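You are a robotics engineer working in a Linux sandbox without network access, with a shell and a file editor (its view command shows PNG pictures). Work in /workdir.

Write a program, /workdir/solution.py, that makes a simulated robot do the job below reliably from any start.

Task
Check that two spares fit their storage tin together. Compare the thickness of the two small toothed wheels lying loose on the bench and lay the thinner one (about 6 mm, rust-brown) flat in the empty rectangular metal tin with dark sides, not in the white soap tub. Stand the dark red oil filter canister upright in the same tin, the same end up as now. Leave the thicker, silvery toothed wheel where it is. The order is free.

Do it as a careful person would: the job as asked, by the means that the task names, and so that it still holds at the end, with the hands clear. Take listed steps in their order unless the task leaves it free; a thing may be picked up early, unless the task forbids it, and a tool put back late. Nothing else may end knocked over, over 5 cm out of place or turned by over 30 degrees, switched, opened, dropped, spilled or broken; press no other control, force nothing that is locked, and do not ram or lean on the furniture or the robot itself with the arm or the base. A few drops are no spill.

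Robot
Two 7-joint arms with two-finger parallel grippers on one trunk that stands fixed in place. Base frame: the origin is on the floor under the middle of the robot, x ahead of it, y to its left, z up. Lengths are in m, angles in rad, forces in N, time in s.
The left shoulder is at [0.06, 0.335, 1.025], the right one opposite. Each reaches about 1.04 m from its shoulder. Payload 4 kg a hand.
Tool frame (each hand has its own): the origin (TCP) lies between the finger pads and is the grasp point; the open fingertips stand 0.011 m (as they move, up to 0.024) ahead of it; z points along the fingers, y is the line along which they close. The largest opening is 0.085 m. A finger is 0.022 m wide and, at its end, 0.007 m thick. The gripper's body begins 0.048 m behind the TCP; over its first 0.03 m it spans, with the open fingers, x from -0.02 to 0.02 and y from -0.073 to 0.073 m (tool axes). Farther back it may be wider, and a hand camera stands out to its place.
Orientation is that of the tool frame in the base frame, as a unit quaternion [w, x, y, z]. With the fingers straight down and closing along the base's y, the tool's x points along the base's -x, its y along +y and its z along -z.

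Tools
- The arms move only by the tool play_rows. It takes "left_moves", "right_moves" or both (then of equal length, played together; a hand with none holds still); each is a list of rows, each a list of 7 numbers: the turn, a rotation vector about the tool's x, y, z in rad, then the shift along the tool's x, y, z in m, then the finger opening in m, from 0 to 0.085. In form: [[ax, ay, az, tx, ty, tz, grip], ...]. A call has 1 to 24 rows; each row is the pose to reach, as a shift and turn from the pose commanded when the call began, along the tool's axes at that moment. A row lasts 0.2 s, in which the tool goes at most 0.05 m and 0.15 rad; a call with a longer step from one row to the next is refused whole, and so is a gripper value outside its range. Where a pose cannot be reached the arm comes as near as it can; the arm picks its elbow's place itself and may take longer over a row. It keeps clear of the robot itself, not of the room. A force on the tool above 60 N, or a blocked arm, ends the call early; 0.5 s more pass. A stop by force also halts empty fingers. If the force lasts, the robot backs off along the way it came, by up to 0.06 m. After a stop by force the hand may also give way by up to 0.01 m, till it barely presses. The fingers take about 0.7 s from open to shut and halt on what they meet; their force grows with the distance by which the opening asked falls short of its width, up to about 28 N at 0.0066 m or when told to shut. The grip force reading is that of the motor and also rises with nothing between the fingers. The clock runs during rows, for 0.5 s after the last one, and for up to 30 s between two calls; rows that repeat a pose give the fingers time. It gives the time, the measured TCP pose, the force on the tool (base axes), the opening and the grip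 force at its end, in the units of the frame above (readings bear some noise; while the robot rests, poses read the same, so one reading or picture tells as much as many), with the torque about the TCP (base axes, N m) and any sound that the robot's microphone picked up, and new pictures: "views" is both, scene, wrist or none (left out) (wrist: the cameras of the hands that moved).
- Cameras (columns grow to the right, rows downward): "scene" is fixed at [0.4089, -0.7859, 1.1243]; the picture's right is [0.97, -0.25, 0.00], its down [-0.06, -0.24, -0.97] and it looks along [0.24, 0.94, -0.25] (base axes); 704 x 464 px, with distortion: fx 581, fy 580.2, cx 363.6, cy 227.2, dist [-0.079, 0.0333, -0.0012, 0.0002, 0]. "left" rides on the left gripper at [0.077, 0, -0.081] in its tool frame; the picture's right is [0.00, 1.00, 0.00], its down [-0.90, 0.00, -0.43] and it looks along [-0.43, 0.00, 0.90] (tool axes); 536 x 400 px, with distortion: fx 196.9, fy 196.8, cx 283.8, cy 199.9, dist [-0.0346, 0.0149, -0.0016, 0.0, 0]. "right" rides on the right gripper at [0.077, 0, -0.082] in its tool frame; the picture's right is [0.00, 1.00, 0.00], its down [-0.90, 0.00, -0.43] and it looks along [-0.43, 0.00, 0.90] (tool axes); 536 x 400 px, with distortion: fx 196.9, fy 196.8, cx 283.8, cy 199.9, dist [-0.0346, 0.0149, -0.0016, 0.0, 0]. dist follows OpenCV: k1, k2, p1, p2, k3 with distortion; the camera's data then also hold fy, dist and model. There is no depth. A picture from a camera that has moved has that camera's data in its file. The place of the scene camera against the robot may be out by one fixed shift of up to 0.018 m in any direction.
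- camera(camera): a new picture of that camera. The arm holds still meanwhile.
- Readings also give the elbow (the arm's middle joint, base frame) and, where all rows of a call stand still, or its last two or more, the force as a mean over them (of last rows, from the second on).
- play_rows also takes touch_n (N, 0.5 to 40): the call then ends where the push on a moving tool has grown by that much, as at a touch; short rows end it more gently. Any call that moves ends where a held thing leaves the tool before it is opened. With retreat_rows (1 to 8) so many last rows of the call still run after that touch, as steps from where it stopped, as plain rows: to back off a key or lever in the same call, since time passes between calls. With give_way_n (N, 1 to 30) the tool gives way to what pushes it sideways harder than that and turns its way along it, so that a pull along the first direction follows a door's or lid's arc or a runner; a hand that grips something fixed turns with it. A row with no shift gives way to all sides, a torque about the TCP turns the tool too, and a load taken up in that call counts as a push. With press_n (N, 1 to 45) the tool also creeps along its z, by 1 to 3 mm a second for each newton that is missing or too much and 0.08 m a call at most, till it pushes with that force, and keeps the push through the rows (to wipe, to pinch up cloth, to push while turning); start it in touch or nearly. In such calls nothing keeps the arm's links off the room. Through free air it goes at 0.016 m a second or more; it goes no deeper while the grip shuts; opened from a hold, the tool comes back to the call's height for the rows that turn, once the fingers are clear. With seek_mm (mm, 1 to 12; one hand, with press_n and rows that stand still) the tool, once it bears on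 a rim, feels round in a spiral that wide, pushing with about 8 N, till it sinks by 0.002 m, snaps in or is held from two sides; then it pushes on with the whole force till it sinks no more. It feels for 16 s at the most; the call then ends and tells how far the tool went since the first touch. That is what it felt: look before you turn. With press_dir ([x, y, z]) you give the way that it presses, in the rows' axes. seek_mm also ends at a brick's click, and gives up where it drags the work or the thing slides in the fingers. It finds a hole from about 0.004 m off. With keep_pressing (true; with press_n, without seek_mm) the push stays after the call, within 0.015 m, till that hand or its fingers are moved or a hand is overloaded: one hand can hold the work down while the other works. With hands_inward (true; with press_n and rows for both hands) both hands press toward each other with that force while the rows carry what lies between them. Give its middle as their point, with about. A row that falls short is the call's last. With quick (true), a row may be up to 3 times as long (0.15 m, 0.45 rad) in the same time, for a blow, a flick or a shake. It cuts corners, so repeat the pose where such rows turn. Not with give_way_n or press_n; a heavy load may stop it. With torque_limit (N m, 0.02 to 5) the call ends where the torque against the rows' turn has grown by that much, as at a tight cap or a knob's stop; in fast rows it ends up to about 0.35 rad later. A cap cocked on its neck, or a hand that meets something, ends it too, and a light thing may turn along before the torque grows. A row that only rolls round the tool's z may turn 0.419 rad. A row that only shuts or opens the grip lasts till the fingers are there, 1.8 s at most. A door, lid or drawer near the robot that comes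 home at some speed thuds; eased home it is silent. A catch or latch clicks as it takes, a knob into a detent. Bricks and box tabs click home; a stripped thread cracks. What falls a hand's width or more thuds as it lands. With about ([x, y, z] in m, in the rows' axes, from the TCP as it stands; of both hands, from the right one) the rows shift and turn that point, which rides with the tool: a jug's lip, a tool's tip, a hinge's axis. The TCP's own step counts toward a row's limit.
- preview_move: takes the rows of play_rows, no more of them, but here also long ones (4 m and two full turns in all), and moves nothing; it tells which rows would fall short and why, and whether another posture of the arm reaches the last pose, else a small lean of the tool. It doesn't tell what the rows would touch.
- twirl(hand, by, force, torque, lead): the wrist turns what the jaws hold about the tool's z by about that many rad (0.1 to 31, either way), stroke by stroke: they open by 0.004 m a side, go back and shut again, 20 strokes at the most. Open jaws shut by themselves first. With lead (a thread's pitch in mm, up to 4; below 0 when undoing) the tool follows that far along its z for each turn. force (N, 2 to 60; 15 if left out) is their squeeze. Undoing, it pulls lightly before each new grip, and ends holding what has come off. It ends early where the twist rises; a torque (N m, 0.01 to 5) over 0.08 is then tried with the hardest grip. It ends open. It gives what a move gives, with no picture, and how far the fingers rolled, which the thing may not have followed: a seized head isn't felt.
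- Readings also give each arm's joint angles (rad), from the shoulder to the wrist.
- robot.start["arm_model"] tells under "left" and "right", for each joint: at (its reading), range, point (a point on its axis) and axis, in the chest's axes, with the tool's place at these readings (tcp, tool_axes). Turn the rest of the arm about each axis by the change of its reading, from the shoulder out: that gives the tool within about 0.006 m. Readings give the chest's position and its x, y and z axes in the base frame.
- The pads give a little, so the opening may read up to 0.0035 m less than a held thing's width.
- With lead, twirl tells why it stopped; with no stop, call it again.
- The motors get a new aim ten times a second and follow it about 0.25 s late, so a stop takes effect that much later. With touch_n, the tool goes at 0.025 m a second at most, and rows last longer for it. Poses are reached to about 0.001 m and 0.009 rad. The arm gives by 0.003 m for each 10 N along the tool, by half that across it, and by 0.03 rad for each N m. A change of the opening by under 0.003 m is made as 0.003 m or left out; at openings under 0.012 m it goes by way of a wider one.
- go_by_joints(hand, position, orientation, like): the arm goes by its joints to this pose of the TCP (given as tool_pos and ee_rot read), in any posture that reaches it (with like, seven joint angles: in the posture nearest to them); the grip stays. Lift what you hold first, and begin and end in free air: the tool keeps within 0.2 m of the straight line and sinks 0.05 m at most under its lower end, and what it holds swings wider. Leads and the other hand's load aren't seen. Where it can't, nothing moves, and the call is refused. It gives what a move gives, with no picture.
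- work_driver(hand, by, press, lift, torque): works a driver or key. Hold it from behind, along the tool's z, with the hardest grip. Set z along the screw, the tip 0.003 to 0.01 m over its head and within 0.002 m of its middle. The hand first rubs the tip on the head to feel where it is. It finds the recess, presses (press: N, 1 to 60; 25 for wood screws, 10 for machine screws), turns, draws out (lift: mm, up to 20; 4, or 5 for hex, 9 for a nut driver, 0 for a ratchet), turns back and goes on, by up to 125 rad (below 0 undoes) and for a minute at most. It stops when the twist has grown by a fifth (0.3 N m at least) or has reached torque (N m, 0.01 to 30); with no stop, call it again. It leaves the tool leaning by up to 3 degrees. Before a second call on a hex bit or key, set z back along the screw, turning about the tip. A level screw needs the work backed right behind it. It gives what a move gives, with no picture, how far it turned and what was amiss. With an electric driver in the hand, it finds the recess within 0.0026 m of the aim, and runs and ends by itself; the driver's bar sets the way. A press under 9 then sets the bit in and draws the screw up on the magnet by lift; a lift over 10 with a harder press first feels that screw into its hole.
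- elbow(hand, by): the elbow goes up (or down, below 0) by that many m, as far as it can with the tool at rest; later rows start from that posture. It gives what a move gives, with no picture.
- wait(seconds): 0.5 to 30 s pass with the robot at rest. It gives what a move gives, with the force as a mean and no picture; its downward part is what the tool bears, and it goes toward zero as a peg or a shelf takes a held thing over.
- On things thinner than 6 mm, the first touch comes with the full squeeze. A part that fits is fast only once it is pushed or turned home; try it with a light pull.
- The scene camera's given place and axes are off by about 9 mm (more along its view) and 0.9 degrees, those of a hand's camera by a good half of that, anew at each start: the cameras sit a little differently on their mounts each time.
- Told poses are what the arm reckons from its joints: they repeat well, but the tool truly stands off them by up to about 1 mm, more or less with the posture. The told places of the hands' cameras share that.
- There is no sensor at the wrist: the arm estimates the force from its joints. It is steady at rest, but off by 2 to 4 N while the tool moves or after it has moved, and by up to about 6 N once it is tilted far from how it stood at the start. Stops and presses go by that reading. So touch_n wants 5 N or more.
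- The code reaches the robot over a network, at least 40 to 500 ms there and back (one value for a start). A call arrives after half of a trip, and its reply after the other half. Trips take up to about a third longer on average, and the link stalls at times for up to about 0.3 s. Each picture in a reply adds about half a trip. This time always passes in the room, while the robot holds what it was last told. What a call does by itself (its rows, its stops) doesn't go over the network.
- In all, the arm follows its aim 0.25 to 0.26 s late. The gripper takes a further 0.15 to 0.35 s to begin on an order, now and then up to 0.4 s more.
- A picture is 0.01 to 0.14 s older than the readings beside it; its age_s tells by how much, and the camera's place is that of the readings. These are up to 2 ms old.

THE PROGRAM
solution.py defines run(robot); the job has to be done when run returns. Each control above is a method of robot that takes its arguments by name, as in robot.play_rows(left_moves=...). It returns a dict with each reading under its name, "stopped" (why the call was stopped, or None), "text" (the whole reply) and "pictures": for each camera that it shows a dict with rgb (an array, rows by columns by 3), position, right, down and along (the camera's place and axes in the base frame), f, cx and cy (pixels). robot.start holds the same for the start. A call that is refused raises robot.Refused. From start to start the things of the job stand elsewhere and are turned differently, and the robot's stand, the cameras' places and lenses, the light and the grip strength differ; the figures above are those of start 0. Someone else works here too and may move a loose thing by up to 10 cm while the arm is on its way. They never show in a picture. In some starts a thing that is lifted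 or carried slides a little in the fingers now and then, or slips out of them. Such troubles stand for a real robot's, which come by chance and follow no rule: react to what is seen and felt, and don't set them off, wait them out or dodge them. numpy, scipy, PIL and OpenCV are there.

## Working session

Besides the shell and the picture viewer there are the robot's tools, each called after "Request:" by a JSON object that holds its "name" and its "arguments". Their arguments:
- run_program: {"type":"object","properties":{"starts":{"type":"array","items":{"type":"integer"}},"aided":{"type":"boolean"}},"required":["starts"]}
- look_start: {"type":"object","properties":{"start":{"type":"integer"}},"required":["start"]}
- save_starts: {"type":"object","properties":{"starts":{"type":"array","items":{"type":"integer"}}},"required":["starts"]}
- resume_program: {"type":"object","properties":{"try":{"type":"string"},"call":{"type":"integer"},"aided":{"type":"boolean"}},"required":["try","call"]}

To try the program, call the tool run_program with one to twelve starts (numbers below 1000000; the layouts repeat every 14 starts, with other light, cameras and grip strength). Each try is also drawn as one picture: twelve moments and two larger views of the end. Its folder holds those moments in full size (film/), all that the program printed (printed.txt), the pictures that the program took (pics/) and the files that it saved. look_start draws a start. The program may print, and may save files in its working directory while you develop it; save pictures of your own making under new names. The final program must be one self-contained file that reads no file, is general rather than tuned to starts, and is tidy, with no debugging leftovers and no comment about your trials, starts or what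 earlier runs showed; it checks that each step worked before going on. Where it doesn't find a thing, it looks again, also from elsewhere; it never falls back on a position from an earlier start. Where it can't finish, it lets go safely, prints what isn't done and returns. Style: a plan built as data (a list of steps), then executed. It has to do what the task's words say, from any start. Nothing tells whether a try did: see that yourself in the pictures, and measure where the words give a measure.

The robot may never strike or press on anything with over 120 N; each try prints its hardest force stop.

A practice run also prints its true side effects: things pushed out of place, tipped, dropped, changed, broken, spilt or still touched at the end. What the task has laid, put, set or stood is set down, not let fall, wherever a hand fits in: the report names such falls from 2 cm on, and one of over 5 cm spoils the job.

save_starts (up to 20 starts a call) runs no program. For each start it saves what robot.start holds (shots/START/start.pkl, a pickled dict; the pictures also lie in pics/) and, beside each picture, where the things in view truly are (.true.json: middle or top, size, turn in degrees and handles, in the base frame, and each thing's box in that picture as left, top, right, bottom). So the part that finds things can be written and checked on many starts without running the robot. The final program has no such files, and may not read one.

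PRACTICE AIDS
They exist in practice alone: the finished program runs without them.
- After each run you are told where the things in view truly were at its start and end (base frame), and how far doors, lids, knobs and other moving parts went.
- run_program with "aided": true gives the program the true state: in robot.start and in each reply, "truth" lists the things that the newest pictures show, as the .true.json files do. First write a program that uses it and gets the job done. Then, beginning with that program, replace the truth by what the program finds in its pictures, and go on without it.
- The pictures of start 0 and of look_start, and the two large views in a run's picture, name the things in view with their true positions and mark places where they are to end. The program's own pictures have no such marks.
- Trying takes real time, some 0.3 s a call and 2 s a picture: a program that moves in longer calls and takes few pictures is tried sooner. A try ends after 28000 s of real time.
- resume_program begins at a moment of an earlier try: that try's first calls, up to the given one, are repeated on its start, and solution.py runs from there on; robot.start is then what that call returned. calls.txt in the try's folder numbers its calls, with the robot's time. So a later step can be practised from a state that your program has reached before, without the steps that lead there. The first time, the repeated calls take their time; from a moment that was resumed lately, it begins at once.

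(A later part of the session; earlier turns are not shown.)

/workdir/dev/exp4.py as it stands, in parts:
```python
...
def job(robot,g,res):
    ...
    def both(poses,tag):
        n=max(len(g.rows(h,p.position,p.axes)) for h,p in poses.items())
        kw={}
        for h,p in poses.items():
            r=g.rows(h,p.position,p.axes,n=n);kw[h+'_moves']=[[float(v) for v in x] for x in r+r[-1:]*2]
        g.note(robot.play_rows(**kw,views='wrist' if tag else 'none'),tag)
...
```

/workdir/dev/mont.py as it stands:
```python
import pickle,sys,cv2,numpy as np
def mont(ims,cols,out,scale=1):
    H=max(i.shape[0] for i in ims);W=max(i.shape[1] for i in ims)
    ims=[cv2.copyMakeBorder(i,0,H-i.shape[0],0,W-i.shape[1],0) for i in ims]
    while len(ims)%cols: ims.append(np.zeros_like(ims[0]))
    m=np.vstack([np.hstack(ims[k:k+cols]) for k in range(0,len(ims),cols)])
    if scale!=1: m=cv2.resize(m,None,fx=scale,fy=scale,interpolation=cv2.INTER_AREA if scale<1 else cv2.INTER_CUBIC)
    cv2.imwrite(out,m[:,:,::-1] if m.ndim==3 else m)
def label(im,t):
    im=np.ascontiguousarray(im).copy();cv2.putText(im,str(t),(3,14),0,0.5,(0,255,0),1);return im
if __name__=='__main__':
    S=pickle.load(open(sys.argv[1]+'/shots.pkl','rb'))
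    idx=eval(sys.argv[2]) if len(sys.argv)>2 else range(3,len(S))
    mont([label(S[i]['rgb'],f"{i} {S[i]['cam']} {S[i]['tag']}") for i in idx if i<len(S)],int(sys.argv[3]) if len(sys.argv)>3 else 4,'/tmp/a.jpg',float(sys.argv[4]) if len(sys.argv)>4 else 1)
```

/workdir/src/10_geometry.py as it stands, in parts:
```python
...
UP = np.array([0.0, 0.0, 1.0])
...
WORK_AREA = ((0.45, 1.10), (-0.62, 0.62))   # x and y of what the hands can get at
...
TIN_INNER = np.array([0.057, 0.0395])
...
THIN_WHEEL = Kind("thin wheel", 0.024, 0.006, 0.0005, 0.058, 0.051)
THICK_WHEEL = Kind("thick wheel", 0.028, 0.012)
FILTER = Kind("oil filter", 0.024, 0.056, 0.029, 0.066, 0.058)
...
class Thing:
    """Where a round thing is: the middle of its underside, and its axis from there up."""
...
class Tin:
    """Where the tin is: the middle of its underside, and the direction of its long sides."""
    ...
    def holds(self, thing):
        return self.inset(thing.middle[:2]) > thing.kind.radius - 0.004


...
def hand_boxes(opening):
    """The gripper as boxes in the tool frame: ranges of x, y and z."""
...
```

Request:
{"name": "run_program", "arguments": {"starts": [2,3,4,5,6,7,8,9,12,13,14,15], "aided": true}}

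```text
start 2: the program ran to its end; ended at 161 s after 71 calls; force stops 0; side effects: none; picture: runs/009_start2/film.png
truly, at the start (base frame, m): old sprocket middle [0.703, -0.165, 0.803], turned 159.0 degrees; bolt tray top [0.852, -0.054, 0.804], turned 180.0 degrees; used oil filter middle [0.892, 0.289, 0.828], turned 49.0 degrees
truly, at the end (base frame, m): old sprocket middle [0.87, -0.049, 0.807], turned -149.0 degrees; bolt tray top [0.852, -0.054, 0.804], turned 180.0 degrees; used oil filter middle [0.823, -0.066, 0.832], turned 5.0 degrees
truly, parts that move: left bench drawer slides from 0 (shut) to 330 (open) mm: 0 at the start, 0 to 0 on the way, 0 at the end; thirteenth length of the rear tyre bead turns from 0 (shut) to 85 (open) degrees: -0 at the start, -0 to -0 on the way, -0 at the end; fourteenth length of the rear tyre bead turns from 0 (shut) to 85 (open) degrees: -0 at the start, -0 to -0 on the way, -0 at the end; fifteenth length of the rear tyre bead turns from 0 (shut) to 85 (open) degrees: -0 at the start, -0 to -0 on the way, -0 at the end; sixteenth length of the rear tyre bead turns from 0 (shut) to 85 (open) degrees: -0 at the start, -0 to -0 on the way, -0 at the end; twelfth length of the rear tyre bead turns from 0 (shut) to 85 (open) degrees: -0 at the start, -0 to -0 on the way, -0 at the end
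thin wheel right tilt 39 yaws 15 51 spot [-18.  -4.] m 2.6 cost 2.14
moved low
  lost carry 3.6 [ 0.809 -0.139  0.863] [0.795, -0.167, 0.803] 0
  w 0.0477 rel (array([  7.,   1., -20.]), 0) (array([  6.,   1., -20.]), 0) (array([  7.,   1., -19.]), 0) dz -1.7 held 12.0
  at [-18.  -5.] 0 tin shift [0. 0. 0.]
oil filter left tilt 30 yaws -3 -27 spot [30. 12.] m 2.9 cost 1.51
  lost lift 2.2 [0.885 0.29  0.894] [0.882, 0.285, 0.828] 0
  lost carry 4.1 [0.854 0.164 0.894] [0.865, 0.226, 0.828] 0
  lost lift 1.7 [0.858 0.227 0.892] [0.866, 0.228, 0.828] 0
  w 0.0477 rel (array([  8.,   1., -26.]), 0) (array([  8.,   0., -26.]), 1) (array([  8.,   1., -26.]), 0) dz 0.6 held 13.3
  at [29. 12.] 0 tin shift [0. 0. 0.]

start 3: the program ran to its end; ended at 90 s after 36 calls; force stops 0; side effects: none; picture: runs/009_start3/film.png
truly, at the start (base frame, m): old sprocket middle [0.72, -0.18, 0.803], turned -100.0 degrees; bolt tray top [0.847, 0.239, 0.804], turned -175.0 degrees; used oil filter middle [0.771, 0.098, 0.828], turned -161.0 degrees; gear wheel middle [0.75, -0.07, 0.806], turned -90.0 degrees
truly, at the end (base frame, m): old sprocket middle [0.866, 0.237, 0.807], turned -108.0 degrees; bolt tray top [0.847, 0.239, 0.804], turned -175.0 degrees; used oil filter middle [0.815, 0.248, 0.832], turned -149.0 degrees
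truly, parts that move: left bench drawer slides from 0 (shut) to 330 (open) mm: 0 at the start, 0 to 0 on the way, 0 at the end; thirteenth length of the rear tyre bead turns from 0 (shut) to 85 (open) degrees: -0 at the start, -0 to -0 on the way, -0 at the end; fourteenth length of the rear tyre bead turns from 0 (shut) to 85 (open) degrees: -0 at the start, -0 to -0 on the way, -0 at the end; fifteenth length of the rear tyre bead turns from 0 (shut) to 85 (open) degrees: -0 at the start, -0 to -0 on the way, -0 at the end; twelfth length of the rear tyre bead turns from 0 (shut) to 85 (open) degrees: -0 at the start, -0 to -0 on the way, -0 at the end; sixteenth length of the rear tyre bead turns from 0 (shut) to 85 (open) degrees: -0 at the start, -0 to -0 on the way, -0 at the end; first length of the rear tyre bead turns from 0 (shut) to 85 (open) degrees: -0 at the start, -0 to -0 on the way, -0 at the end
thin wheel left tilt 39 yaws -38 -46 spot [-18.   4.] m 2.6 cost 2.17
  w 0.0481 rel (array([  7.,  -0., -21.]), 0) (array([  7.,  -0., -21.]), 0) (array([  8.,  -0., -21.]), 0) dz -0.3 held 16.4
  at [-19.   4.] 0 tin shift [0. 0. 0.]
oil filter left tilt 15 yaws -18 -7 spot [ 30. -12.] m 3.0 cost 1.06
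  w 0.0481 rel (array([  5.,  -0., -25.]), 0) (array([  6.,  -0., -24.]), 1) (array([  5.,   0., -25.]), 0) dz -0.1 held 11.9
  at [ 31. -12.] 0 tin shift [0. 0. 0.]

start 4: the program ran to its end; ended at 122 s after 46 calls; force stops 0; side effects: none; picture: runs/009_start4/film.png
truly, at the start (base frame, m): old sprocket middle [0.742, -0.289, 0.803], turned 31.0 degrees; bolt tray top [0.822, 0.093, 0.804], turned 85.0 degrees; used oil filter middle [0.809, 0.241, 0.828], turned 94.0 degrees
truly, at the end (base frame, m): old sprocket middle [0.833, 0.076, 0.807], turned 56.0 degrees; bolt tray top [0.822, 0.093, 0.804], turned 85.0 degrees; used oil filter middle [0.812, 0.123, 0.832], turned 84.0 degrees
truly, parts that move: left bench drawer slides from 0 (shut) to 330 (open) mm: 0 at the start, 0 to 0 on the way, 0 at the end; thirteenth length of the rear tyre bead turns from 0 (shut) to 85 (open) degrees: -0 at the start, -0 to -0 on the way, -0 at the end; right bench drawer slides from 0 (shut) to 330 (open) mm: 0 at the start, 0 to 0 on the way, 0 at the end; fifteenth length of the rear tyre bead turns from 0 (shut) to 85 (open) degrees: -0 at the start, -0 to -0 on the way, -0 at the end
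thin wheel right tilt 42 yaws 4 13 spot [ 15. -12.] m 3.0 cost 1.78
  lost carry 4.2 [ 0.755 -0.198  0.865] [0.754, -0.235, 0.803] 0
  w 0.0476 rel (array([  7.,  -0., -21.]), 0) (array([  7.,  -1., -21.]), 0) (array([  7.,  -0., -21.]), 0) dz -0.1 held 14.4
  at [-16. -12.] 0 tin shift [0. 0. 0.]
oil filter left tilt 18 yaws -7 -17 spot [29. 12.] m 3.2 cost 0.94
  w 0.0472 rel (array([  7.,  -1., -25.]), 0) (array([  7.,  -1., -24.]), 0) (array([  6.,   0., -25.]), 0) dz -0.2 held 12.3
  at [29. 13.] 0 tin shift [0. 0. 0.]

start 5: the program ran to its end; ended at 108 s after 42 calls; force stops 0; side effects: none; picture: runs/009_start5/film.png
truly, at the start (base frame, m): old sprocket middle [0.655, -0.367, 0.803], turned -119.0 degrees; bolt tray top [0.771, -0.052, 0.804], turned -49.0 degrees; used oil filter middle [0.673, 0.167, 0.828], turned -9.0 degrees; gear wheel middle [0.65, -0.07, 0.806], turned -90.0 degrees; tin of bolts middle [0.771, -0.052, 0.814], turned -49.0 degrees
truly, at the end (base frame, m): old sprocket middle [0.753, -0.047, 0.807], turned -84.0 degrees; bolt tray top [0.77, -0.052, 0.804], turned -49.0 degrees; used oil filter middle [0.799, -0.067, 0.832], turned -32.0 degrees
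truly, parts that move: fourteenth length of the rear tyre bead turns from 0 (shut) to 85 (open) degrees: -0 at the start, -0 to -0 on the way, -0 at the end; thirteenth length of the rear tyre bead turns from 0 (shut) to 85 (open) degrees: -0 at the start, -0 to -0 on the way, -0 at the end; fifteenth length of the rear tyre bead turns from 0 (shut) to 85 (open) degrees: -0 at the start, -0 to -0 on the way, -0 at the end; twelfth length of the rear tyre bead turns from 0 (shut) to 85 (open) degrees: -0 at the start, -0 to -0 on the way, -0 at the end; sixteenth length of the rear tyre bead turns from 0 (shut) to 85 (open) degrees: -0 at the start, -0 to -0 on the way, -0 at the end; eleventh length of the rear tyre bead turns from 0 (shut) to 85 (open) degrees: -0 at the start, -0 to -0 on the way, -0 at the end
thin wheel right tilt 12 yaws -3 32 spot [-15. -12.] m 3.0 cost 1.03
  w 0.048 rel (array([  1.,   0., -20.]), 0) (array([  2.,   0., -20.]), 0) (array([  1.,   1., -20.]), 0) dz -0.8 held 14.8
  at [-15. -10.] 0 tin shift [-1.  0.  0.]
oil filter right tilt 18 yaws 39 23 spot [30. 13.] m 2.3 cost 1.96
  lost lift 2.2 [0.666 0.163 0.894] [0.663, 0.174, 0.828] 0
  w 0.0472 rel (array([  7.,  -0., -25.]), 0) (array([  7.,   0., -25.]), 0) (array([  7.,   1., -25.]), 0) dz 0.1 held 13.8
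  at [30. 12.] 0 tin shift [0. 0. 0.]

start 6: the program ran to its end; ended at 94 s after 37 calls; force stops 0; side effects: none; picture: runs/009_start6/film.png
truly, at the start (base frame, m): old sprocket middle [0.723, -0.316, 0.803], turned 171.0 degrees; bolt tray top [0.808, 0.12, 0.804], turned 122.0 degrees; used oil filter middle [0.863, 0.242, 0.828], turned -137.0 degrees; gear wheel middle [0.7, -0.12, 0.806], turned -90.0 degrees
truly, at the end (base frame, m): old sprocket middle [0.809, 0.141, 0.807], turned -162.0 degrees; bolt tray top [0.808, 0.121, 0.804], turned 122.0 degrees; used oil filter middle [0.813, 0.09, 0.832], turned -147.0 degrees
truly, parts that move: thirteenth length of the rear tyre bead turns from 0 (shut) to 85 (open) degrees: -0 at the start, -0 to -0 on the way, -0 at the end; fourteenth length of the rear tyre bead turns from 0 (shut) to 85 (open) degrees: -0 at the start, -0 to -0 on the way, -0 at the end; left bench drawer slides from 0 (shut) to 330 (open) mm: 0 at the start, 0 to 0 on the way, 0 at the end; twelfth length of the rear tyre bead turns from 0 (shut) to 85 (open) degrees: -0 at the start, -0 to -0 on the way, -0 at the end; fifteenth length of the rear tyre bead turns from 0 (shut) to 85 (open) degrees: -0 at the start, -0 to -0 on the way, -0 at the end; eleventh length of the rear tyre bead turns from 0 (shut) to 85 (open) degrees: -0 at the start, -0 to -0 on the way, -0 at the end; sixteenth length of the rear tyre bead turns from 0 (shut) to 85 (open) degrees: -0 at the start, -0 to -0 on the way, -0 at the end; first length of the rear tyre bead turns from 0 (shut) to 85 (open) degrees: -0 at the start, -0 to -0 on the way, -0 at the end
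thin wheel right tilt 36 yaws 2 29 spot [ 15. -12.] m 3.0 cost 1.55
  w 0.0479 rel (array([  6.,   1., -21.]), 0) (array([  6.,   1., -22.]), 0) (array([  5.,   1., -22.]), 0) dz 0.3 held 16.2
  at [ 16. -11.] 0 tin shift [0. 1. 0.]
oil filter left tilt 21 yaws -7 -16 spot [-29.  12.] m 3.1 cost 1.06
  w 0.0473 rel (array([  6.,   0., -25.]), 0) (array([  6.,   0., -25.]), 0) (array([  6.,  -0., -25.]), 0) dz -0.1 held 11.9
  at [-29.  12.] 0 tin shift [0. 0. 0.]

start 7: the program ran to its end; ended at 94 s after 36 calls; force stops 0; side effects: none; picture: runs/009_start7/film.png
truly, at the start (base frame, m): old sprocket middle [0.733, -0.237, 0.803], turned 122.0 degrees; bolt tray top [0.812, -0.056, 0.804], turned -4.0 degrees; used oil filter middle [0.838, 0.216, 0.828], turned 11.0 degrees
truly, at the end (base frame, m): old sprocket middle [0.793, -0.055, 0.807], turned 154.0 degrees; bolt tray top [0.812, -0.056, 0.804], turned -4.0 degrees; used oil filter middle [0.844, -0.046, 0.832], turned -8.0 degrees
truly, parts that move: fourteenth length of the rear tyre bead turns from 0 (shut) to 85 (open) degrees: -0 at the start, -0 to -0 on the way, -0 at the end; thirteenth length of the rear tyre bead turns from 0 (shut) to 85 (open) degrees: -0 at the start, -0 to -0 on the way, -0 at the end; fifteenth length of the rear tyre bead turns from 0 (shut) to 85 (open) degrees: -0 at the start, -0 to -0 on the way, -0 at the end; twelfth length of the rear tyre bead turns from 0 (shut) to 85 (open) degrees: -0 at the start, -0 to -0 on the way, -0 at the end; eleventh length of the rear tyre bead turns from 0 (shut) to 85 (open) degrees: -0 at the start, -0 to -0 on the way, -0 at the end
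thin wheel right tilt 18 yaws 8 41 spot [-19.  -1.] m 2.6 cost 1.56
  w 0.048 rel (array([  0.,  -0., -21.]), 0) (array([  1.,   0., -22.]), 1) (array([  1.,   0., -21.]), 0) dz -0.2 held 12.8
  at [-19.  -0.] 0 tin shift [0. 0. 0.]
oil filter left tilt 33 yaws -9 -28 spot [30. 12.] m 2.5 cost 1.94
  w 0.0477 rel (array([  7.,   0., -25.]), 0) (array([  8.,   1., -25.]), 0) (array([  8.,  -1., -25.]), 0) dz -0.2 held 13.1
  at [31. 12.] 0 tin shift [0. 0. 0.]

start 8: the program ran to its end; ended at 122 s after 54 calls; force stops 0; side effects: none; picture: runs/009_start8/film.png
truly, at the start (base frame, m): old sprocket middle [0.808, -0.338, 0.803], turned -19.0 degrees; bolt tray top [0.838, -0.016, 0.804], turned 79.0 degrees; used oil filter middle [0.69, 0.086, 0.828], turned -61.0 degrees; gear wheel middle [0.7, -0.12, 0.806], turned -90.0 degrees
truly, at the end (base frame, m): old sprocket middle [0.846, -0.033, 0.807], turned -31.0 degrees; bolt tray top [0.838, -0.016, 0.804], turned 79.0 degrees; used oil filter middle [0.833, 0.015, 0.832], turned -66.0 degrees
truly, parts that move: fourteenth length of the rear tyre bead turns from 0 (shut) to 85 (open) degrees: -0 at the start, -0 to -0 on the way, -0 at the end; thirteenth length of the rear tyre bead turns from 0 (shut) to 85 (open) degrees: -0 at the start, -0 to -0 on the way, -0 at the end; twelfth length of the rear tyre bead turns from 0 (shut) to 85 (open) degrees: -0 at the start, -0 to -0 on the way, -0 at the end; new inner tube valve pin slides from 0 (shut) to 2 (open) mm: -0 at the start, -0 to -0 on the way, -0 at the end
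thin wheel right tilt 30 yaws 0 -5 spot [-15. -12.] m 3.0 cost 1.48
  lost lift 1.9 [ 0.804 -0.338  0.864] [0.807, -0.34, 0.803] 0
  lost lift 1.6 [ 0.803 -0.34   0.866] [0.806, -0.341, 0.803] 0
  w 0.0469 rel (array([  4.,  -0., -21.]), 0) (array([  4.,  -0., -21.]), 0) (array([  4.,   0., -21.]), 0) dz -1.0 held 12.5
  at [-15. -11.] 0 tin shift [0. 0. 0.]
oil filter left tilt 27 yaws -22 -23 spot [30. 12.] m 2.7 cost 1.58
  w 0.0479 rel (array([  8.,  -1., -25.]), 0) (array([  7.,  -0., -26.]), 1) (array([  8.,  -1., -26.]), 1) dz 1.2 held 10.9
  at [29. 11.] 0 tin shift [0. 0. 0.]

start 9: the program ran to its end; ended at 102 s after 43 calls; force stops 0; side effects: none; picture: runs/009_start9/film.png
truly, at the start (base frame, m): old sprocket middle [0.892, -0.347, 0.803], turned 133.0 degrees; bolt tray top [0.767, -0.003, 0.804], turned -83.0 degrees; used oil filter middle [0.852, 0.114, 0.828], turned 167.0 degrees; gear wheel middle [0.75, -0.12, 0.806], turned -90.0 degrees; tin of bolts middle [0.767, -0.003, 0.814], turned -83.0 degrees
truly, at the end (base frame, m): old sprocket middle [0.756, -0.02, 0.807], turned 146.0 degrees; bolt tray top [0.767, -0.004, 0.804], turned -83.0 degrees; used oil filter middle [0.775, 0.026, 0.832], turned 154.0 degrees
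truly, parts that move: thirteenth length of the rear tyre bead turns from 0 (shut) to 85 (open) degrees: -0 at the start, -0 to -0 on the way, -0 at the end; left bench drawer slides from 0 (shut) to 330 (open) mm: 0 at the start, 0 to 0 on the way, 0 at the end; fourteenth length of the rear tyre bead turns from 0 (shut) to 85 (open) degrees: -0 at the start, -0 to -0 on the way, -0 at the end; twelfth length of the rear tyre bead turns from 0 (shut) to 85 (open) degrees: -0 at the start, -0 to -0 on the way, -0 at the end; fifteenth length of the rear tyre bead turns from 0 (shut) to 85 (open) degrees: -0 at the start, -0 to -0 on the way, -0 at the end; eleventh length of the rear tyre bead turns from 0 (shut) to 85 (open) degrees: -0 at the start, -0 to -0 on the way, -0 at the end; sixteenth length of the rear tyre bead turns from 0 (shut) to 85 (open) degrees: -0 at the start, -0 to -0 on the way, -0 at the end; new inner tube valve pin slides from 0 (shut) to 2 (open) mm: -0 at the start, -0 to -0 on the way, -0 at the end
thin wheel right tilt 27 yaws -1 13 spot [ 15. -12.] m 3.0 cost 1.3
  w 0.0476 rel (array([  2.,  -0., -21.]), 0) (array([  3.,  -1., -21.]), 0) (array([  2.,  -0., -21.]), 0) dz -0.8 held 14.0
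  at [ 15. -13.] 0 tin shift [ 0. -1.  0.]
oil filter left tilt 24 yaws -16 -26 spot [-30.  12.] m 3.0 cost 1.23
  lost lift 1.8 [0.846 0.116 0.894] [0.844, 0.103, 0.828] 0
  w 0.0468 rel (array([  6.,  -1., -25.]), 0) (array([  7.,  -1., -25.]), 0) (array([  6.,  -1., -25.]), 0) dz -0.1 held 10.9
  at [-29.  12.] 0 tin shift [0. 0. 0.]

start 12: the program ran to its end; ended at 101 s after 44 calls; force stops 0; side effects: none; picture: runs/009_start12/film.png
truly, at the start (base frame, m): old sprocket middle [0.648, 0.013, 0.803], turned -141.0 degrees; bolt tray top [0.717, 0.176, 0.804], turned 32.0 degrees; used oil filter middle [0.65, 0.29, 0.828], turned 45.0 degrees; tin of bolts middle [0.717, 0.176, 0.814], turned 32.0 degrees; gear wheel middle [0.65, -0.07, 0.806], turned -90.0 degrees
truly, at the end (base frame, m): old sprocket middle [0.711, 0.157, 0.807], turned -167.0 degrees; bolt tray top [0.717, 0.176, 0.804], turned 32.0 degrees; used oil filter middle [0.737, 0.201, 0.832], turned 36.0 degrees
truly, parts that move: fourteenth length of the rear tyre bead turns from 0 (shut) to 85 (open) degrees: -0 at the start, -0 to -0 on the way, -0 at the end; thirteenth length of the rear tyre bead turns from 0 (shut) to 85 (open) degrees: -0 at the start, -0 to -0 on the way, -0 at the end; twelfth length of the rear tyre bead turns from 0 (shut) to 85 (open) degrees: -0 at the start, -0 to -0 on the way, -0 at the end; fifteenth length of the rear tyre bead turns from 0 (shut) to 85 (open) degrees: -0 at the start, -0 to -0 on the way, -0 at the end
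thin wheel left tilt 0 yaws -29 -7 spot [-21.  -0.] m 3.4 cost 0.6
  lost lift 1.7 [0.648 0.014 0.86 ] [0.734, -0.012, 0.803] 0
  w 0.048 rel (array([  1.,  -1., -21.]), 0) (array([  1.,   0., -20.]), 0) (array([  1.,  -0., -21.]), 0) dz -0.2 held 11.4
  at [-15. -13.] 0 tin shift [0. 0. 0.]
oil filter left tilt 3 yaws -4 -13 spot [30. 12.] m 3.0 cost 0.96
  w 0.0471 rel (array([  1.,  -0., -23.]), 0) (array([  0.,   0., -24.]), 1) (array([  1.,  -0., -24.]), 0) dz 0.6 held 11.0
  at [30. 11.] 0 tin shift [0. 0. 0.]

start 13: the program ran to its end; ended at 105 s after 48 calls; force stops 0; side effects: none; picture: runs/009_start13/film.png
truly, at the start (base frame, m): old sprocket middle [0.72, -0.342, 0.803], turned -111.0 degrees; bolt tray top [0.677, 0.04, 0.804], turned -6.0 degrees; used oil filter middle [0.682, 0.228, 0.828], turned -33.0 degrees; tin of bolts middle [0.677, 0.04, 0.814], turned -6.0 degrees; gear wheel middle [0.7, -0.07, 0.806], turned -90.0 degrees
truly, at the end (base frame, m): old sprocket middle [0.657, 0.042, 0.807], turned -69.0 degrees; bolt tray top [0.677, 0.04, 0.804], turned -6.0 degrees; used oil filter middle [0.709, 0.048, 0.832], turned -53.0 degrees
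truly, parts that move: fourteenth length of the rear tyre bead turns from 0 (shut) to 85 (open) degrees: -0 at the start, -0 to -0 on the way, -0 at the end; thirteenth length of the rear tyre bead turns from 0 (shut) to 85 (open) degrees: -0 at the start, -0 to -0 on the way, -0 at the end; twelfth length of the rear tyre bead turns from 0 (shut) to 85 (open) degrees: -0 at the start, -0 to -0 on the way, -0 at the end; left bench drawer slides from 0 (shut) to 330 (open) mm: 0 at the start, 0 to 0 on the way, 0 at the end
thin wheel right tilt 0 yaws -1 33 spot [-21.   0.] m 3.4 cost 0.88
moved low
  w 0.0471 rel (array([  0.,   0., -19.]), 0) (array([ -0.,  -0., -21.]), 2) (array([  1.,  -0., -20.]), 0) dz 1.4 held 14.4
  at [-20.  -0.] 0 tin shift [0. 0. 0.]
oil filter left tilt 6 yaws -10 -27 spot [30. 12.] m 3.0 cost 0.98
  lost carry 4.4 [0.703 0.071 0.892] [0.692, 0.133, 0.828] 0
  w 0.0467 rel (array([  2.,  -1., -23.]), 0) (array([  2.,  -1., -28.]), 0) (array([  2.,  -1., -28.]), 0) dz 4.4 held 9.1
  at [31. 11.] 0 tin shift [0. 0. 0.]

start 14: the program ran to its end; ended at 86 s after 35 calls; force stops 0; side effects: none; picture: runs/009_start14/film.png
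truly, at the start (base frame, m): old sprocket middle [0.607, -0.265, 0.803], turned -174.0 degrees; bolt tray top [0.73, -0.19, 0.804], turned -111.0 degrees; used oil filter middle [0.732, 0.123, 0.828], turned 56.0 degrees; gear wheel middle [0.65, -0.07, 0.806], turned -90.0 degrees; tin of bolts middle [0.73, -0.19, 0.814], turned -111.0 degrees
truly, at the end (base frame, m): old sprocket middle [0.723, -0.21, 0.807], turned -151.0 degrees; bolt tray top [0.73, -0.19, 0.804], turned -111.0 degrees; used oil filter middle [0.73, -0.159, 0.832], turned 34.0 degrees
truly, parts that move: fourteenth length of the rear tyre bead turns from 0 (shut) to 85 (open) degrees: -0 at the start, -0 to -0 on the way, -0 at the end; thirteenth length of the rear tyre bead turns from 0 (shut) to 85 (open) degrees: -0 at the start, -0 to -0 on the way, -0 at the end; twelfth length of the rear tyre bead turns from 0 (shut) to 85 (open) degrees: -0 at the start, -0 to -0 on the way, -0 at the end; fifteenth length of the rear tyre bead turns from 0 (shut) to 85 (open) degrees: -0 at the start, -0 to -0 on the way, -0 at the end; new inner tube valve pin slides from 0 (shut) to 2 (open) mm: -0 at the start, -0 to -0 on the way, -0 at the end
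thin wheel right tilt 0 yaws 7 30 spot [21.  0.] m 3.4 cost 0.62
  w 0.0467 rel (array([  0.,  -0., -19.]), 0) (array([  1.,  -0., -18.]), 1) (array([  0.,  -1., -19.]), 0) dz -0.4 held 11.6
  at [21.  1.] 0 tin shift [0. 0. 0.]
oil filter right tilt 24 yaws 34 12 spot [-29. -11.] m 3.5 cost 0.8
  w 0.0473 rel (array([  7.,  -0., -25.]), 0) (array([  6.,  -0., -25.]), 0) (array([  6.,  -0., -25.]), 0) dz -0.1 held 13.3
  at [-29. -11.] 0 tin shift [0. 0. 0.]

start 15: the program ran to its end; ended at 96 s after 39 calls; force stops 0; side effects: none; picture: runs/009_start15/film.png
truly, at the start (base frame, m): old sprocket middle [0.632, -0.217, 0.803], turned -34.0 degrees; bolt tray top [0.757, 0.074, 0.804], turned -83.0 degrees; used oil filter middle [0.627, 0.304, 0.828], turned 11.0 degrees; gear wheel middle [0.65, -0.02, 0.806], turned -90.0 degrees; tin of bolts middle [0.757, 0.074, 0.814], turned -83.0 degrees
truly, at the end (base frame, m): old sprocket middle [0.747, 0.057, 0.807], turned -31.0 degrees; bolt tray top [0.757, 0.074, 0.804], turned -83.0 degrees; used oil filter middle [0.766, 0.104, 0.832], turned 2.0 degrees
truly, parts that move: fourteenth length of the rear tyre bead turns from 0 (shut) to 85 (open) degrees: -0 at the start, -0 to -0 on the way, -0 at the end; thirteenth length of the rear tyre bead turns from 0 (shut) to 85 (open) degrees: -0 at the start, -0 to -0 on the way, -0 at the end; fifteenth length of the rear tyre bead turns from 0 (shut) to 85 (open) degrees: -0 at the start, -0 to -0 on the way, -0 at the end; twelfth length of the rear tyre bead turns from 0 (shut) to 85 (open) degrees: -0 at the start, -0 to -0 on the way, -0 at the end; sixteenth length of the rear tyre bead turns from 0 (shut) to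 85 (open) degrees: -0 at the start, -0 to -0 on the way, -0 at the end; eleventh length of the rear tyre bead turns from 0 (shut) to 85 (open) degrees: -0 at the start, -0 to -0 on the way, -0 at the end
thin wheel right tilt 18 yaws 12 16 spot [ 15. -12.] m 3.0 cost 1.16
  w 0.0476 rel (array([  1.,   0., -22.]), 0) (array([  1.,   0., -21.]), 0) (array([  0.,  -0., -22.]), 0) dz 0.5 held 13.1
  at [ 16. -12.] 0 tin shift [0. 0. 0.]
oil filter left tilt 12 yaws -3 -20 spot [-30.  12.] m 3.0 cost 1.03
moved low
  w 0.0472 rel (array([  5.,  -0., -24.]), 0) (array([  5.,   0., -25.]), 0) (array([  5.,  -0., -25.]), 0) dz 0.2 held 11.2
  at [-29.  13.] 0 tin shift [0. 0. 0.]
```

```bash
cd /workdir; cat > src/20_camera.py <<'E'
# ------------------------------------------------------------------ the hand cameras

CAMERA_IN_TOOL = np.array([0.077, 0.0, -0.082])


class View:
    """One picture of a hand camera.  mount is that camera's error: a shift, then a turn."""

    def __init__(self, hand, picture, tool_position, tool_rotation, opening, mount):
        self.hand, self.opening = hand, opening
        self.tool_position, self.tool_rotation = tool_position, tool_rotation
        self.rgb = np.asarray(picture["rgb"], np.float32)
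        self.told_position = np.asarray(picture["position"], float)
        told = np.column_stack([picture["right"], picture["down"], picture["along"]])
        self.told_axes = Rotation.from_matrix(told).as_matrix()
        self.focal = np.array([picture["f"], picture.get("fy", picture["f"])])
        self.centre = np.array([picture["cx"], picture["cy"]])
        self.dist = np.asarray(picture.get("dist", np.zeros(5)), float)
        self.hidden = []
        self.set_mount(mount)

    def camera(self, mount):
        turn = Rotation.from_rotvec(mount[3:6]).as_matrix()
        return self.told_position + self.told_axes @ mount[:3], self.told_axes @ turn

    def set_mount(self, mount):
        self.position, self.axes = self.camera(mount)
        self.open_to_view = np.ones(self.rgb.shape[:2], np.uint8)
        self.open_to_view[[0, -1], :] = self.open_to_view[:, [0, -1]] = 0
        margin = 0.0015 if np.any(mount) else 0.008
        for box in hand_boxes(self.opening):
            spans = [np.linspace(low - margin, high + margin, 3) for low, high in box]
            points = np.stack(np.meshgrid(*spans), axis=-1).reshape(-1, 3)
            self.hide(self.tool_position + points @ self.tool_rotation.T)

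    def hide(self, points):
        """Leave out of all searches what lies behind the hull of these points."""
        ahead = points[(points - self.position) @ self.axes[:, 2] > 0.01]
        if len(ahead) >= 3:
            cv2.fillConvexPoly(self.open_to_view, cv2.convexHull(np.int32(self.project(ahead))), 0)

    def project(self, points):
        local = (points - self.position) @ self.axes
        flat = local[..., :2] / np.maximum(local[..., 2:], 1e-3)
        x, y = flat[..., 0], flat[..., 1]
        k1, k2, p1, p2, k3 = self.dist
        r2 = np.minimum(x * x + y * y, 4.0)
        radial = 1 + r2 * (k1 + r2 * (k2 + r2 * k3))
        xy = np.clip(x * y, -4, 4)
        bent = np.stack([x * radial + 2 * p1 * xy + p2 * (r2 + 2 * np.minimum(x * x, 4)),
                         y * radial + 2 * p2 * xy + p1 * (r2 + 2 * np.minimum(y * y, 4))], axis=-1)
        return np.clip(bent * self.focal + self.centre, -3000, 3000)

    def sample(self, image, points):
        """An image's values where a 2-D array of points shows, and which of them are in view."""
        pixels = self.project(points).astype(np.float32)
        values = cv2.remap(image, pixels, None, cv2.INTER_LINEAR, borderMode=cv2.BORDER_REPLICATE)
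        return values, cv2.remap(self.open_to_view, pixels, None, cv2.INTER_NEAREST) > 0

    def sees(self, points):
        """The share of the points that are in view."""
        return float(self.sample(self.rgb, np.reshape(points, (1, -1, 3)))[1].mean())


class Grid:
    """Points on a level plane; rows go along x and columns along y."""

    def __init__(self, area, pitch):
        self.pitch = pitch
        self.origin = np.array([area[0][0], area[1][0]])
        lines = [np.arange(low, high, pitch) for low, high in area]
        self.xy = np.stack(np.meshgrid(*lines, indexing="ij"), axis=-1)

    @staticmethod
    def around(point, reach, pitch):
        return Grid([(value - reach, value + reach) for value in point[:2]], pitch)

    def at(self, z):
        return np.dstack([self.xy, np.full(self.xy.shape[:2], z)])

    def look_up(self, image, xy):
        cells = np.moveaxis((np.asarray(xy) - self.origin) / self.pitch, -1, 0)
        return ndimage.map_coordinates(image, cells.reshape(2, -1), order=1).reshape(cells.shape[1:])


def blur(image, sigma):
    return cv2.GaussianBlur(np.asarray(image, np.float32), (0, 0), sigma)


def masked_blur(image, mask, sigma):
    return blur(image * mask, sigma) / np.maximum(blur(mask, sigma), 1e-3)


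def colour_traits(rgb):
    """Lightness, warmth (brown against grey) and redness (red against brown), as log ratios."""
    r, g, b = np.moveaxis(np.log(blur(rgb, 0.7) + 12.0), -1, 0)
    return np.dstack([(r + g + b) / 3, r - b, r + b - 2 * g])


def against_wood(view, bench):
    """A view's colour traits less those of the bench's wood, which takes out light and cast."""
    traits = colour_traits(view.rgb)
    values, seen = view.sample(traits, Grid(WORK_AREA, 0.004).at(bench))
    values = values[seen]
    if len(values) < 50:
        values = traits[view.open_to_view > 0]
    warm = values[values[:, 1] > 0.6 * np.percentile(values[:, 1], 85)]
    wood = np.median(warm if len(warm) else values, axis=0)
    traits -= wood
    traits[..., 1] /= np.clip(wood[1], 0.3, 0.9)
    return traits


def is_wood(traits):
    light, warmth, redness = np.moveaxis(traits, -1, 0)
    return (np.abs(light) < 0.6) & (np.abs(warmth) < 0.55) & (np.abs(redness) < 0.09)


def grain_matches(first, second, grid, reach):
    """Pairs of places where two top views of the bench show the same patch of wood."""
    (grain_a, wood_a), (grain_b, wood_b) = first, second
    half = 22
    edge = half + reach
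    both = cv2.blur((wood_a & wood_b).astype(np.float32), (2 * half + 9,) * 2) > 0.97
    pairs = []
    for i in range(edge, both.shape[0] - edge, 16):
        for j in range(edge, both.shape[1] - edge, 16):
            if not both[i, j]:
                continue
            score = cv2.matchTemplate(grain_b[i - edge:i + edge + 1, j - edge:j + edge + 1],
                                      grain_a[i - half:i + half + 1, j - half:j + half + 1],
                                      cv2.TM_CCOEFF_NORMED)
            row, column = np.unravel_index(np.argmax(score), score.shape)
            if score.max() > 0.6 and 0 < min(row, column) and max(row, column) < 2 * reach:
                shift = np.array([row, column]) - reach + peak_offset(score, row, column)
                pairs.append((grid.xy[i, j], grid.xy[i, j] + shift * grid.pitch))
    return np.reshape(pairs, (-1, 2, 2))


def peak_offset(score, row, column):
    """Where between the cells a peak truly lies."""
    lines = (score[row - 1:row + 2, column], score[row, column - 1:column + 2])
    return np.array([(a - c) / min(2 * (a - 2 * b + c), -1e-9) for a, b, c in lines])


def calibrate(views, bench):
    """Find each hand camera's mounting error, and the bench's height, from overlapping views.

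    Gives the mounts, the height, and per hand the number of patches that agree to a millimetre.
    """
    hands = sorted({view.hand for view in views})
    grid = Grid(WORK_AREA, 0.00125)
    values = np.append(np.zeros(6 * len(hands)), bench)
    expected = values.copy()
    leeway = np.append(np.tile([0.005] * 3 + [0.01] * 3, len(hands)), 0.002)

    def mount_of(view, values):
        start = 6 * hands.index(view.hand)
        return values[start:start + 6]

    def landing(view, rays, values):
        position, axes = view.camera(mount_of(view, values))
        rays = rays @ axes.T
        return position[:2] + rays[:, :2] * (values[-1] - position[2]) / rays[:, 2:]

    def misses(values):
        return [landing(a, rays_a, values) - landing(b, rays_b, values) for a, rays_a, b, rays_b in links]

    def residuals(values):
        return np.concatenate([*map(np.ravel, misses(values)), (values - expected) / leeway * 0.001])

    links = []
    for reach in (20, 6, 4):
        tops, links = [], []
        for view in views:
            traits, seen = view.sample(against_wood(view, values[-1]), grid.at(values[-1]))
            wood = cv2.erode(np.uint8(seen & is_wood(blur(traits, 1.5))), np.ones((7, 7))) > 0
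            grain = (masked_blur(traits[..., 0], wood, 1.0) - masked_blur(traits[..., 0], wood, 7.0))
            tops.append((np.float32(grain * wood), wood))
        for (a, top_a), (b, top_b) in combinations(zip(views, tops), 2):
            pairs = grain_matches(top_a, top_b, grid, reach)
            if len(pairs):
                points = np.dstack([pairs, np.full(pairs.shape[:2], values[-1])])
                links.append((a, (points[:, 0] - a.position) @ a.axes, b, (points[:, 1] - b.position) @ b.axes))
        if not links:
            break
        values = optimize.least_squares(residuals, values, loss="soft_l1", f_scale=0.002, x_scale=leeway).x
        values = optimize.least_squares(residuals, values, loss="cauchy", f_scale=0.0007, x_scale=leeway).x
        for view in views:
            view.set_mount(mount_of(view, values))
    support = dict.fromkeys(hands, 0)
    for (a, _, b, _), miss in zip(links, misses(values)):
        if a.hand == b.hand:
            support[a.hand] += int((np.linalg.norm(miss, axis=1) < 0.001).sum())
    return {hand: values[6 * k:6 * k + 6] for k, hand in enumerate(hands)}, float(values[-1]), support

E
cat > dev/data.py <<'E'
import sys,glob,pickle,time,os
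sys.path.insert(0,'/workdir/dev')
from mont import mont,label
src=''.join(open(f).read() for f in sorted(glob.glob('/workdir/src/*.py')))
exec(compile(src,'SRC','exec'),globals())
open('/tmp/SRC.py','w').write(src)
RUNS=['runs/007_start0','runs/007_start10']+sorted(glob.glob('runs/009_start*'),key=lambda s:int(s.split('start')[1]))
def mkview(s,mount=None):
    v=View(s['cam'],s,s['p'],s['R'],s['open'],np.zeros(6) if mount is None else mount);v.tag=s['tag'];v.truth=s['truth'];return v
def load(run,recal=False):
    S=[s for s in pickle.load(open(run+'/shots.pkl','rb'))[3:] if s['cam']!='scene']
    f=run+'/cal.pkl'
    if recal or not os.path.exists(f):
        pickle.dump(calibrate([mkview(s) for s in S if s['tag']=='survey'],0.8),open(f,'wb'))
    m,b,sup=pickle.load(open(f,'rb'))
    return [mkview(s,m[s['cam']]) for s in S],m,b,sup
E
cat > dev/t_cal.py <<'E'
from data import *
for r in RUNS:
    t=time.time();V,m,b,sup=load(r,True)
    print(r[5:],'%.1fs'%(time.time()-t),round(b,4),sup,*[np.round(x*1000,1) for x in m.values()])
E
python3 dev/t_cal.py
```

```text
007_start0 3.3s 0.8005 {'left': 579, 'right': 288} [-3.  -3.  -6.  12.   3.8 -1.5] [ 3.5  0.4 -2.  -4.3  8.1  0.2]
007_start10 3.8s 0.8 {'left': 609, 'right': 688} [ 1.5  0.2 -7.6 -0.9 -0.2 -5.8] [ 2.6 -4.1  5.9 -6.8 -4.2 -9.1]
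009_start2 3.9s 0.7994 {'left': 723, 'right': 580} [-1.  -0.7  4.6  1.3 -5.8  3.6] [-0.2  4.8  5.1 -0.6 -3.1 -1.3]
009_start3 3.8s 0.7996 {'left': 574, 'right': 725} [-2.  -2.2  0.6  2.9 -2.5  6.1] [-0.8 -0.2  3.6 -5.5  4.3 -7.8]
009_start4 3.8s 0.8 {'left': 630, 'right': 808} [ -1.7   1.    2.1   7.9 -13.    5.3] [-3.4 -3.9  5.6 -4.4 -4.5 -3.9]
009_start5 3.2s 0.7998 {'left': 516, 'right': 398} [  2.6   1.9   9.3  -9.1 -15.7   6.2] [  1.4   0.1   1.   -1.9   1.7 -17.3]
009_start6 3.4s 0.7996 {'left': 387, 'right': 547} [ 3.5 -2.9  8.4 -2.5  4.8 -2.4] [-6.6  0.7 -5.2  1.4 -4.6  2.1]
009_start7 3.3s 0.8001 {'left': 578, 'right': 452} [-2.4 -2.   7.6  0.2  4.8  3.8] [ 1.9 -0.4 -6.5  0.7  1.5  4.8]
009_start8 3.5s 0.8001 {'left': 655, 'right': 491} [ 2.9 -0.4  9.8 -7.7  6.8 -1.6] [ -2.5  -0.4  10.3 -13.    7.5  -1.2]
009_start9 3.7s 0.7994 {'left': 574, 'right': 667} [-1.8 -0.8  0.5  1.2 -5.9  3.1] [ 3.3 -3.2  3.3 -1.4 -3.6  5.7]
009_start12 3.5s 0.8 {'left': 420, 'right': 525} [ 3.6  0.7  1.  -0.9  2.   0.5] [  4.1  -1.3   9.   -4.6 -12.    6.3]
009_start13 4.1s 0.7998 {'left': 786, 'right': 619} [ 2.2 -5.2 -0.1 -6.3  2.5  9.6] [  2.1  -2.  -13.   -5.8  -7.4  -0.9]
009_start14 3.4s 0.7996 {'left': 651, 'right': 228} [-3.4 -3.7 -4.6  3.6  9.4  4.8] [ 1.3  7.8 12.2  9.9  4.6 -2.7]
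009_start15 3.3s 0.8001 {'left': 499, 'right': 384} [-7.4  2.9  4.  -8.8 11.2  0.6] [  2.9   1.7  -1.9 -13.5  -2.3 -14.9]
```

```bash
cd /workdir; cat > dev/t_traits.py <<'E'
from data import *
ims=[]
for r,tags in (('runs/007_start10',['survey','hover old sprocket','hover used oil filter']),('runs/009_start5',['low old sprocket','after2 used oil filter']),('runs/009_start14',['hover old sprocket'])):
    V,m,b,sup=load(r)
    for tag in tags:
        v=[v for v in V if v.tag==tag][-1];T=against_wood(v,b)
        rgb=v.rgb.copy();e=cv2.morphologyEx(v.open_to_view,cv2.MORPH_GRADIENT,np.ones((2,2)))>0;rgb[e]=(0,255,0)
        g=lambda x:np.dstack([np.clip(x,0,255)]*3).astype(np.uint8)
        ims+=[rgb.astype(np.uint8)[40:340,60:500],g(200+T[...,1]*150)[40:340,60:500],g(80+T[...,2]*500)[40:340,60:500]]
mont(ims,6,'/tmp/a.jpg',0.72)
E
python3 dev/t_traits.py
```

```text
(no output)
```

View /tmp/a.jpg

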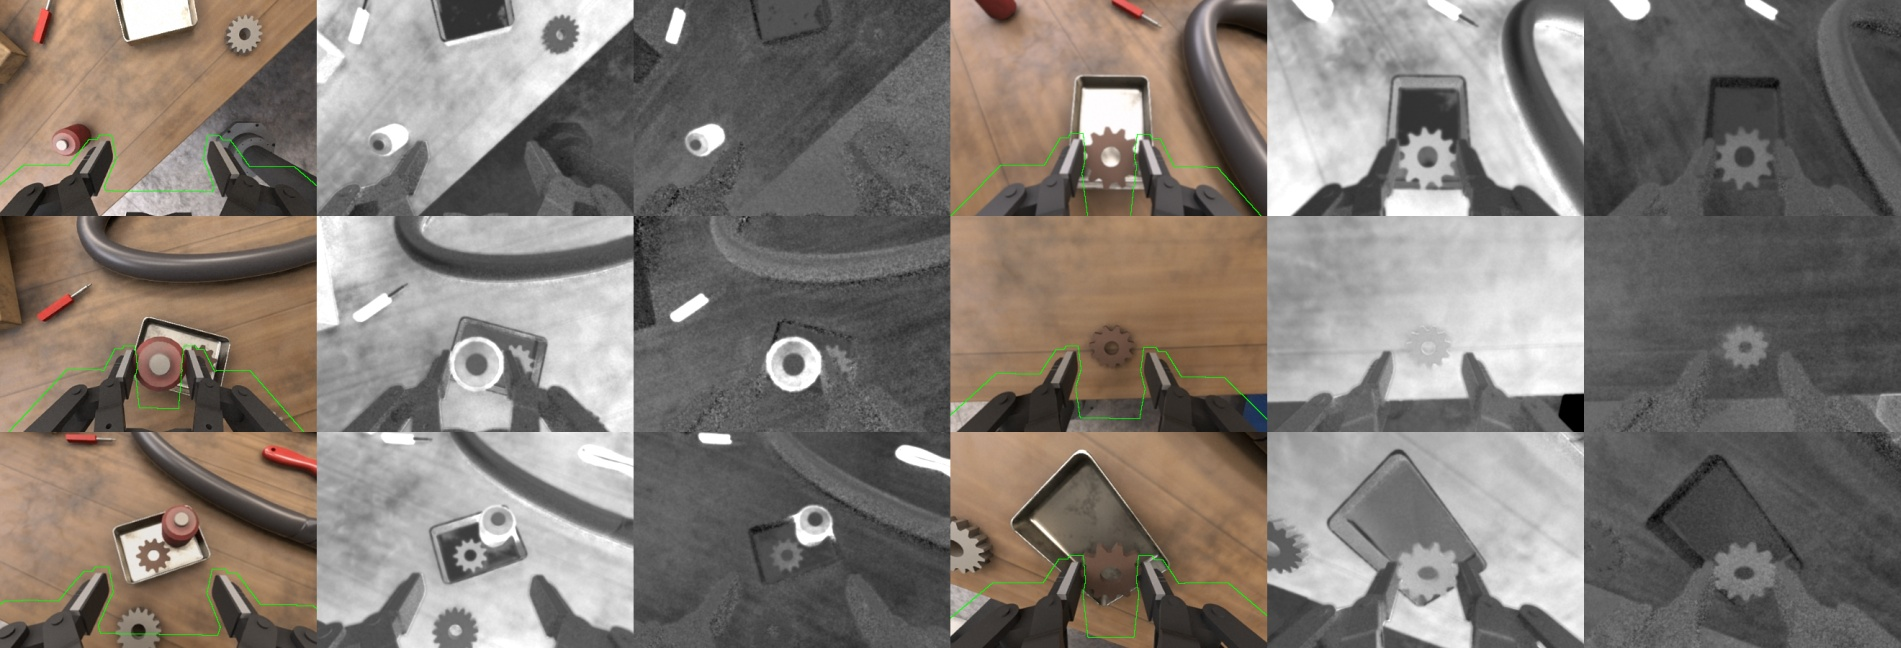

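```bash
cd /workdir; cat >> dev/data.py <<'E'
NAMES={THIN_WHEEL:'old sprocket',THICK_WHEEL:'gear wheel',FILTER:'used oil filter'}
def true_thing(v,k):
    t=v.truth.get(NAMES[k])
    return None if t is None else Thing(k,np.array(t['centre'])-UP*k.height/2)
def true_tin(v):
    t=v.truth['bolt tray'];return Tin(np.array(t['top'])-UP*0.004,np.radians(t['yaw']))
E
cat > dev/t_stats.py <<'E'
from data import *
from collections import defaultdict
A=defaultdict(list)
ang=np.linspace(0,2*np.pi,40,endpoint=False);ring=np.stack([np.cos(ang),np.sin(ang),0*ang],-1)
for r in RUNS:
    V,m,b,sup=load(r)
    for v in V:
        T=against_wood(v,b)
        def add(n,P):
            x,s=v.sample(T,P[None]);
            if s.mean()>0.8: A[n].append(np.median(x[s],0))
        intin=true_tin(v).holds(true_thing(v,THIN_WHEEL))
        w=true_thing(v,THIN_WHEEL);f=true_thing(v,FILTER)
        if v.tag=='survey' or ('sprocket' in v.tag and not v.tag.startswith('lost')): add('spr'+(' tin' if intin else ''),w.foot+UP*0.006+ring*0.014)
        if v.tag=='survey':
            add('around spr',w.foot+ring*0.033)
            g=true_thing(v,THICK_WHEEL)
            if g: add('gear',g.foot+UP*0.012+ring*0.016)
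        if v.tag=='survey' or 'filter' in v.tag:
            add('ftop',f.foot+UP*0.05+ring*0.015);add('fcap',f.foot+UP*0.056+ring*0.005);add('fside',f.foot+UP*0.045+ring*0.021)
        if v.tag=='survey' or v.tag.startswith(('high old','low old')):
            t=true_tin(v);L=np.random.uniform(-1,1,(200,2))*TIN_INNER;add('tin',np.c_[t.foot[:2]+L@t.axes,np.full(200,t.top)])
for n,a in A.items():
    a=np.array(a);print(n.ljust(11),len(a),*[np.round(np.percentile(a[:,c],[0,5,50,95,100]),2) for c in range(3)])
E
python3 dev/t_stats.py
```

```text
spr         126 [-0.56 -0.43 -0.26 -0.16  0.01] [-0.25 -0.19 -0.07  0.01  0.03] [0.08 0.09 0.1  0.11 0.12]
around spr  44 [-0.28 -0.21 -0.09  0.03  0.09] [-0.18 -0.13  0.05  0.21  0.24] [-0.02 -0.01  0.    0.03  0.03]
ftop        186 [-0.41 -0.27  0.01  0.22  0.38] [-0.47 -0.18  0.04  0.24  0.41] [0.2  0.24 0.29 0.32 0.34]
fcap        189 [-0.23 -0.08  0.28  0.51  0.65] [-0.96 -0.82 -0.63 -0.55 -0.51] [-0.03 -0.01  0.    0.02  0.03]
fside       128 [-0.49 -0.32 -0.16 -0.01  0.09] [-0.04  0.11  0.3   0.43  0.57] [0.27 0.34 0.4  0.46 0.47]
tin         67 [-0.29 -0.16  0.4   0.66  0.73] [-0.98 -0.87 -0.71 -0.5  -0.4 ] [-0.04 -0.04 -0.02  0.01  0.02]
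gear        56 [0.02 0.1  0.2  0.43 0.54] [-0.79 -0.76 -0.62 -0.53 -0.47] [-0.02 -0.02 -0.    0.02  0.02]
spr tin     70 [-0.57 -0.54 -0.33 -0.09 -0.07] [-0.24 -0.23 -0.09  0.04  0.09] [0.06 0.07 0.1  0.11 0.11]
```

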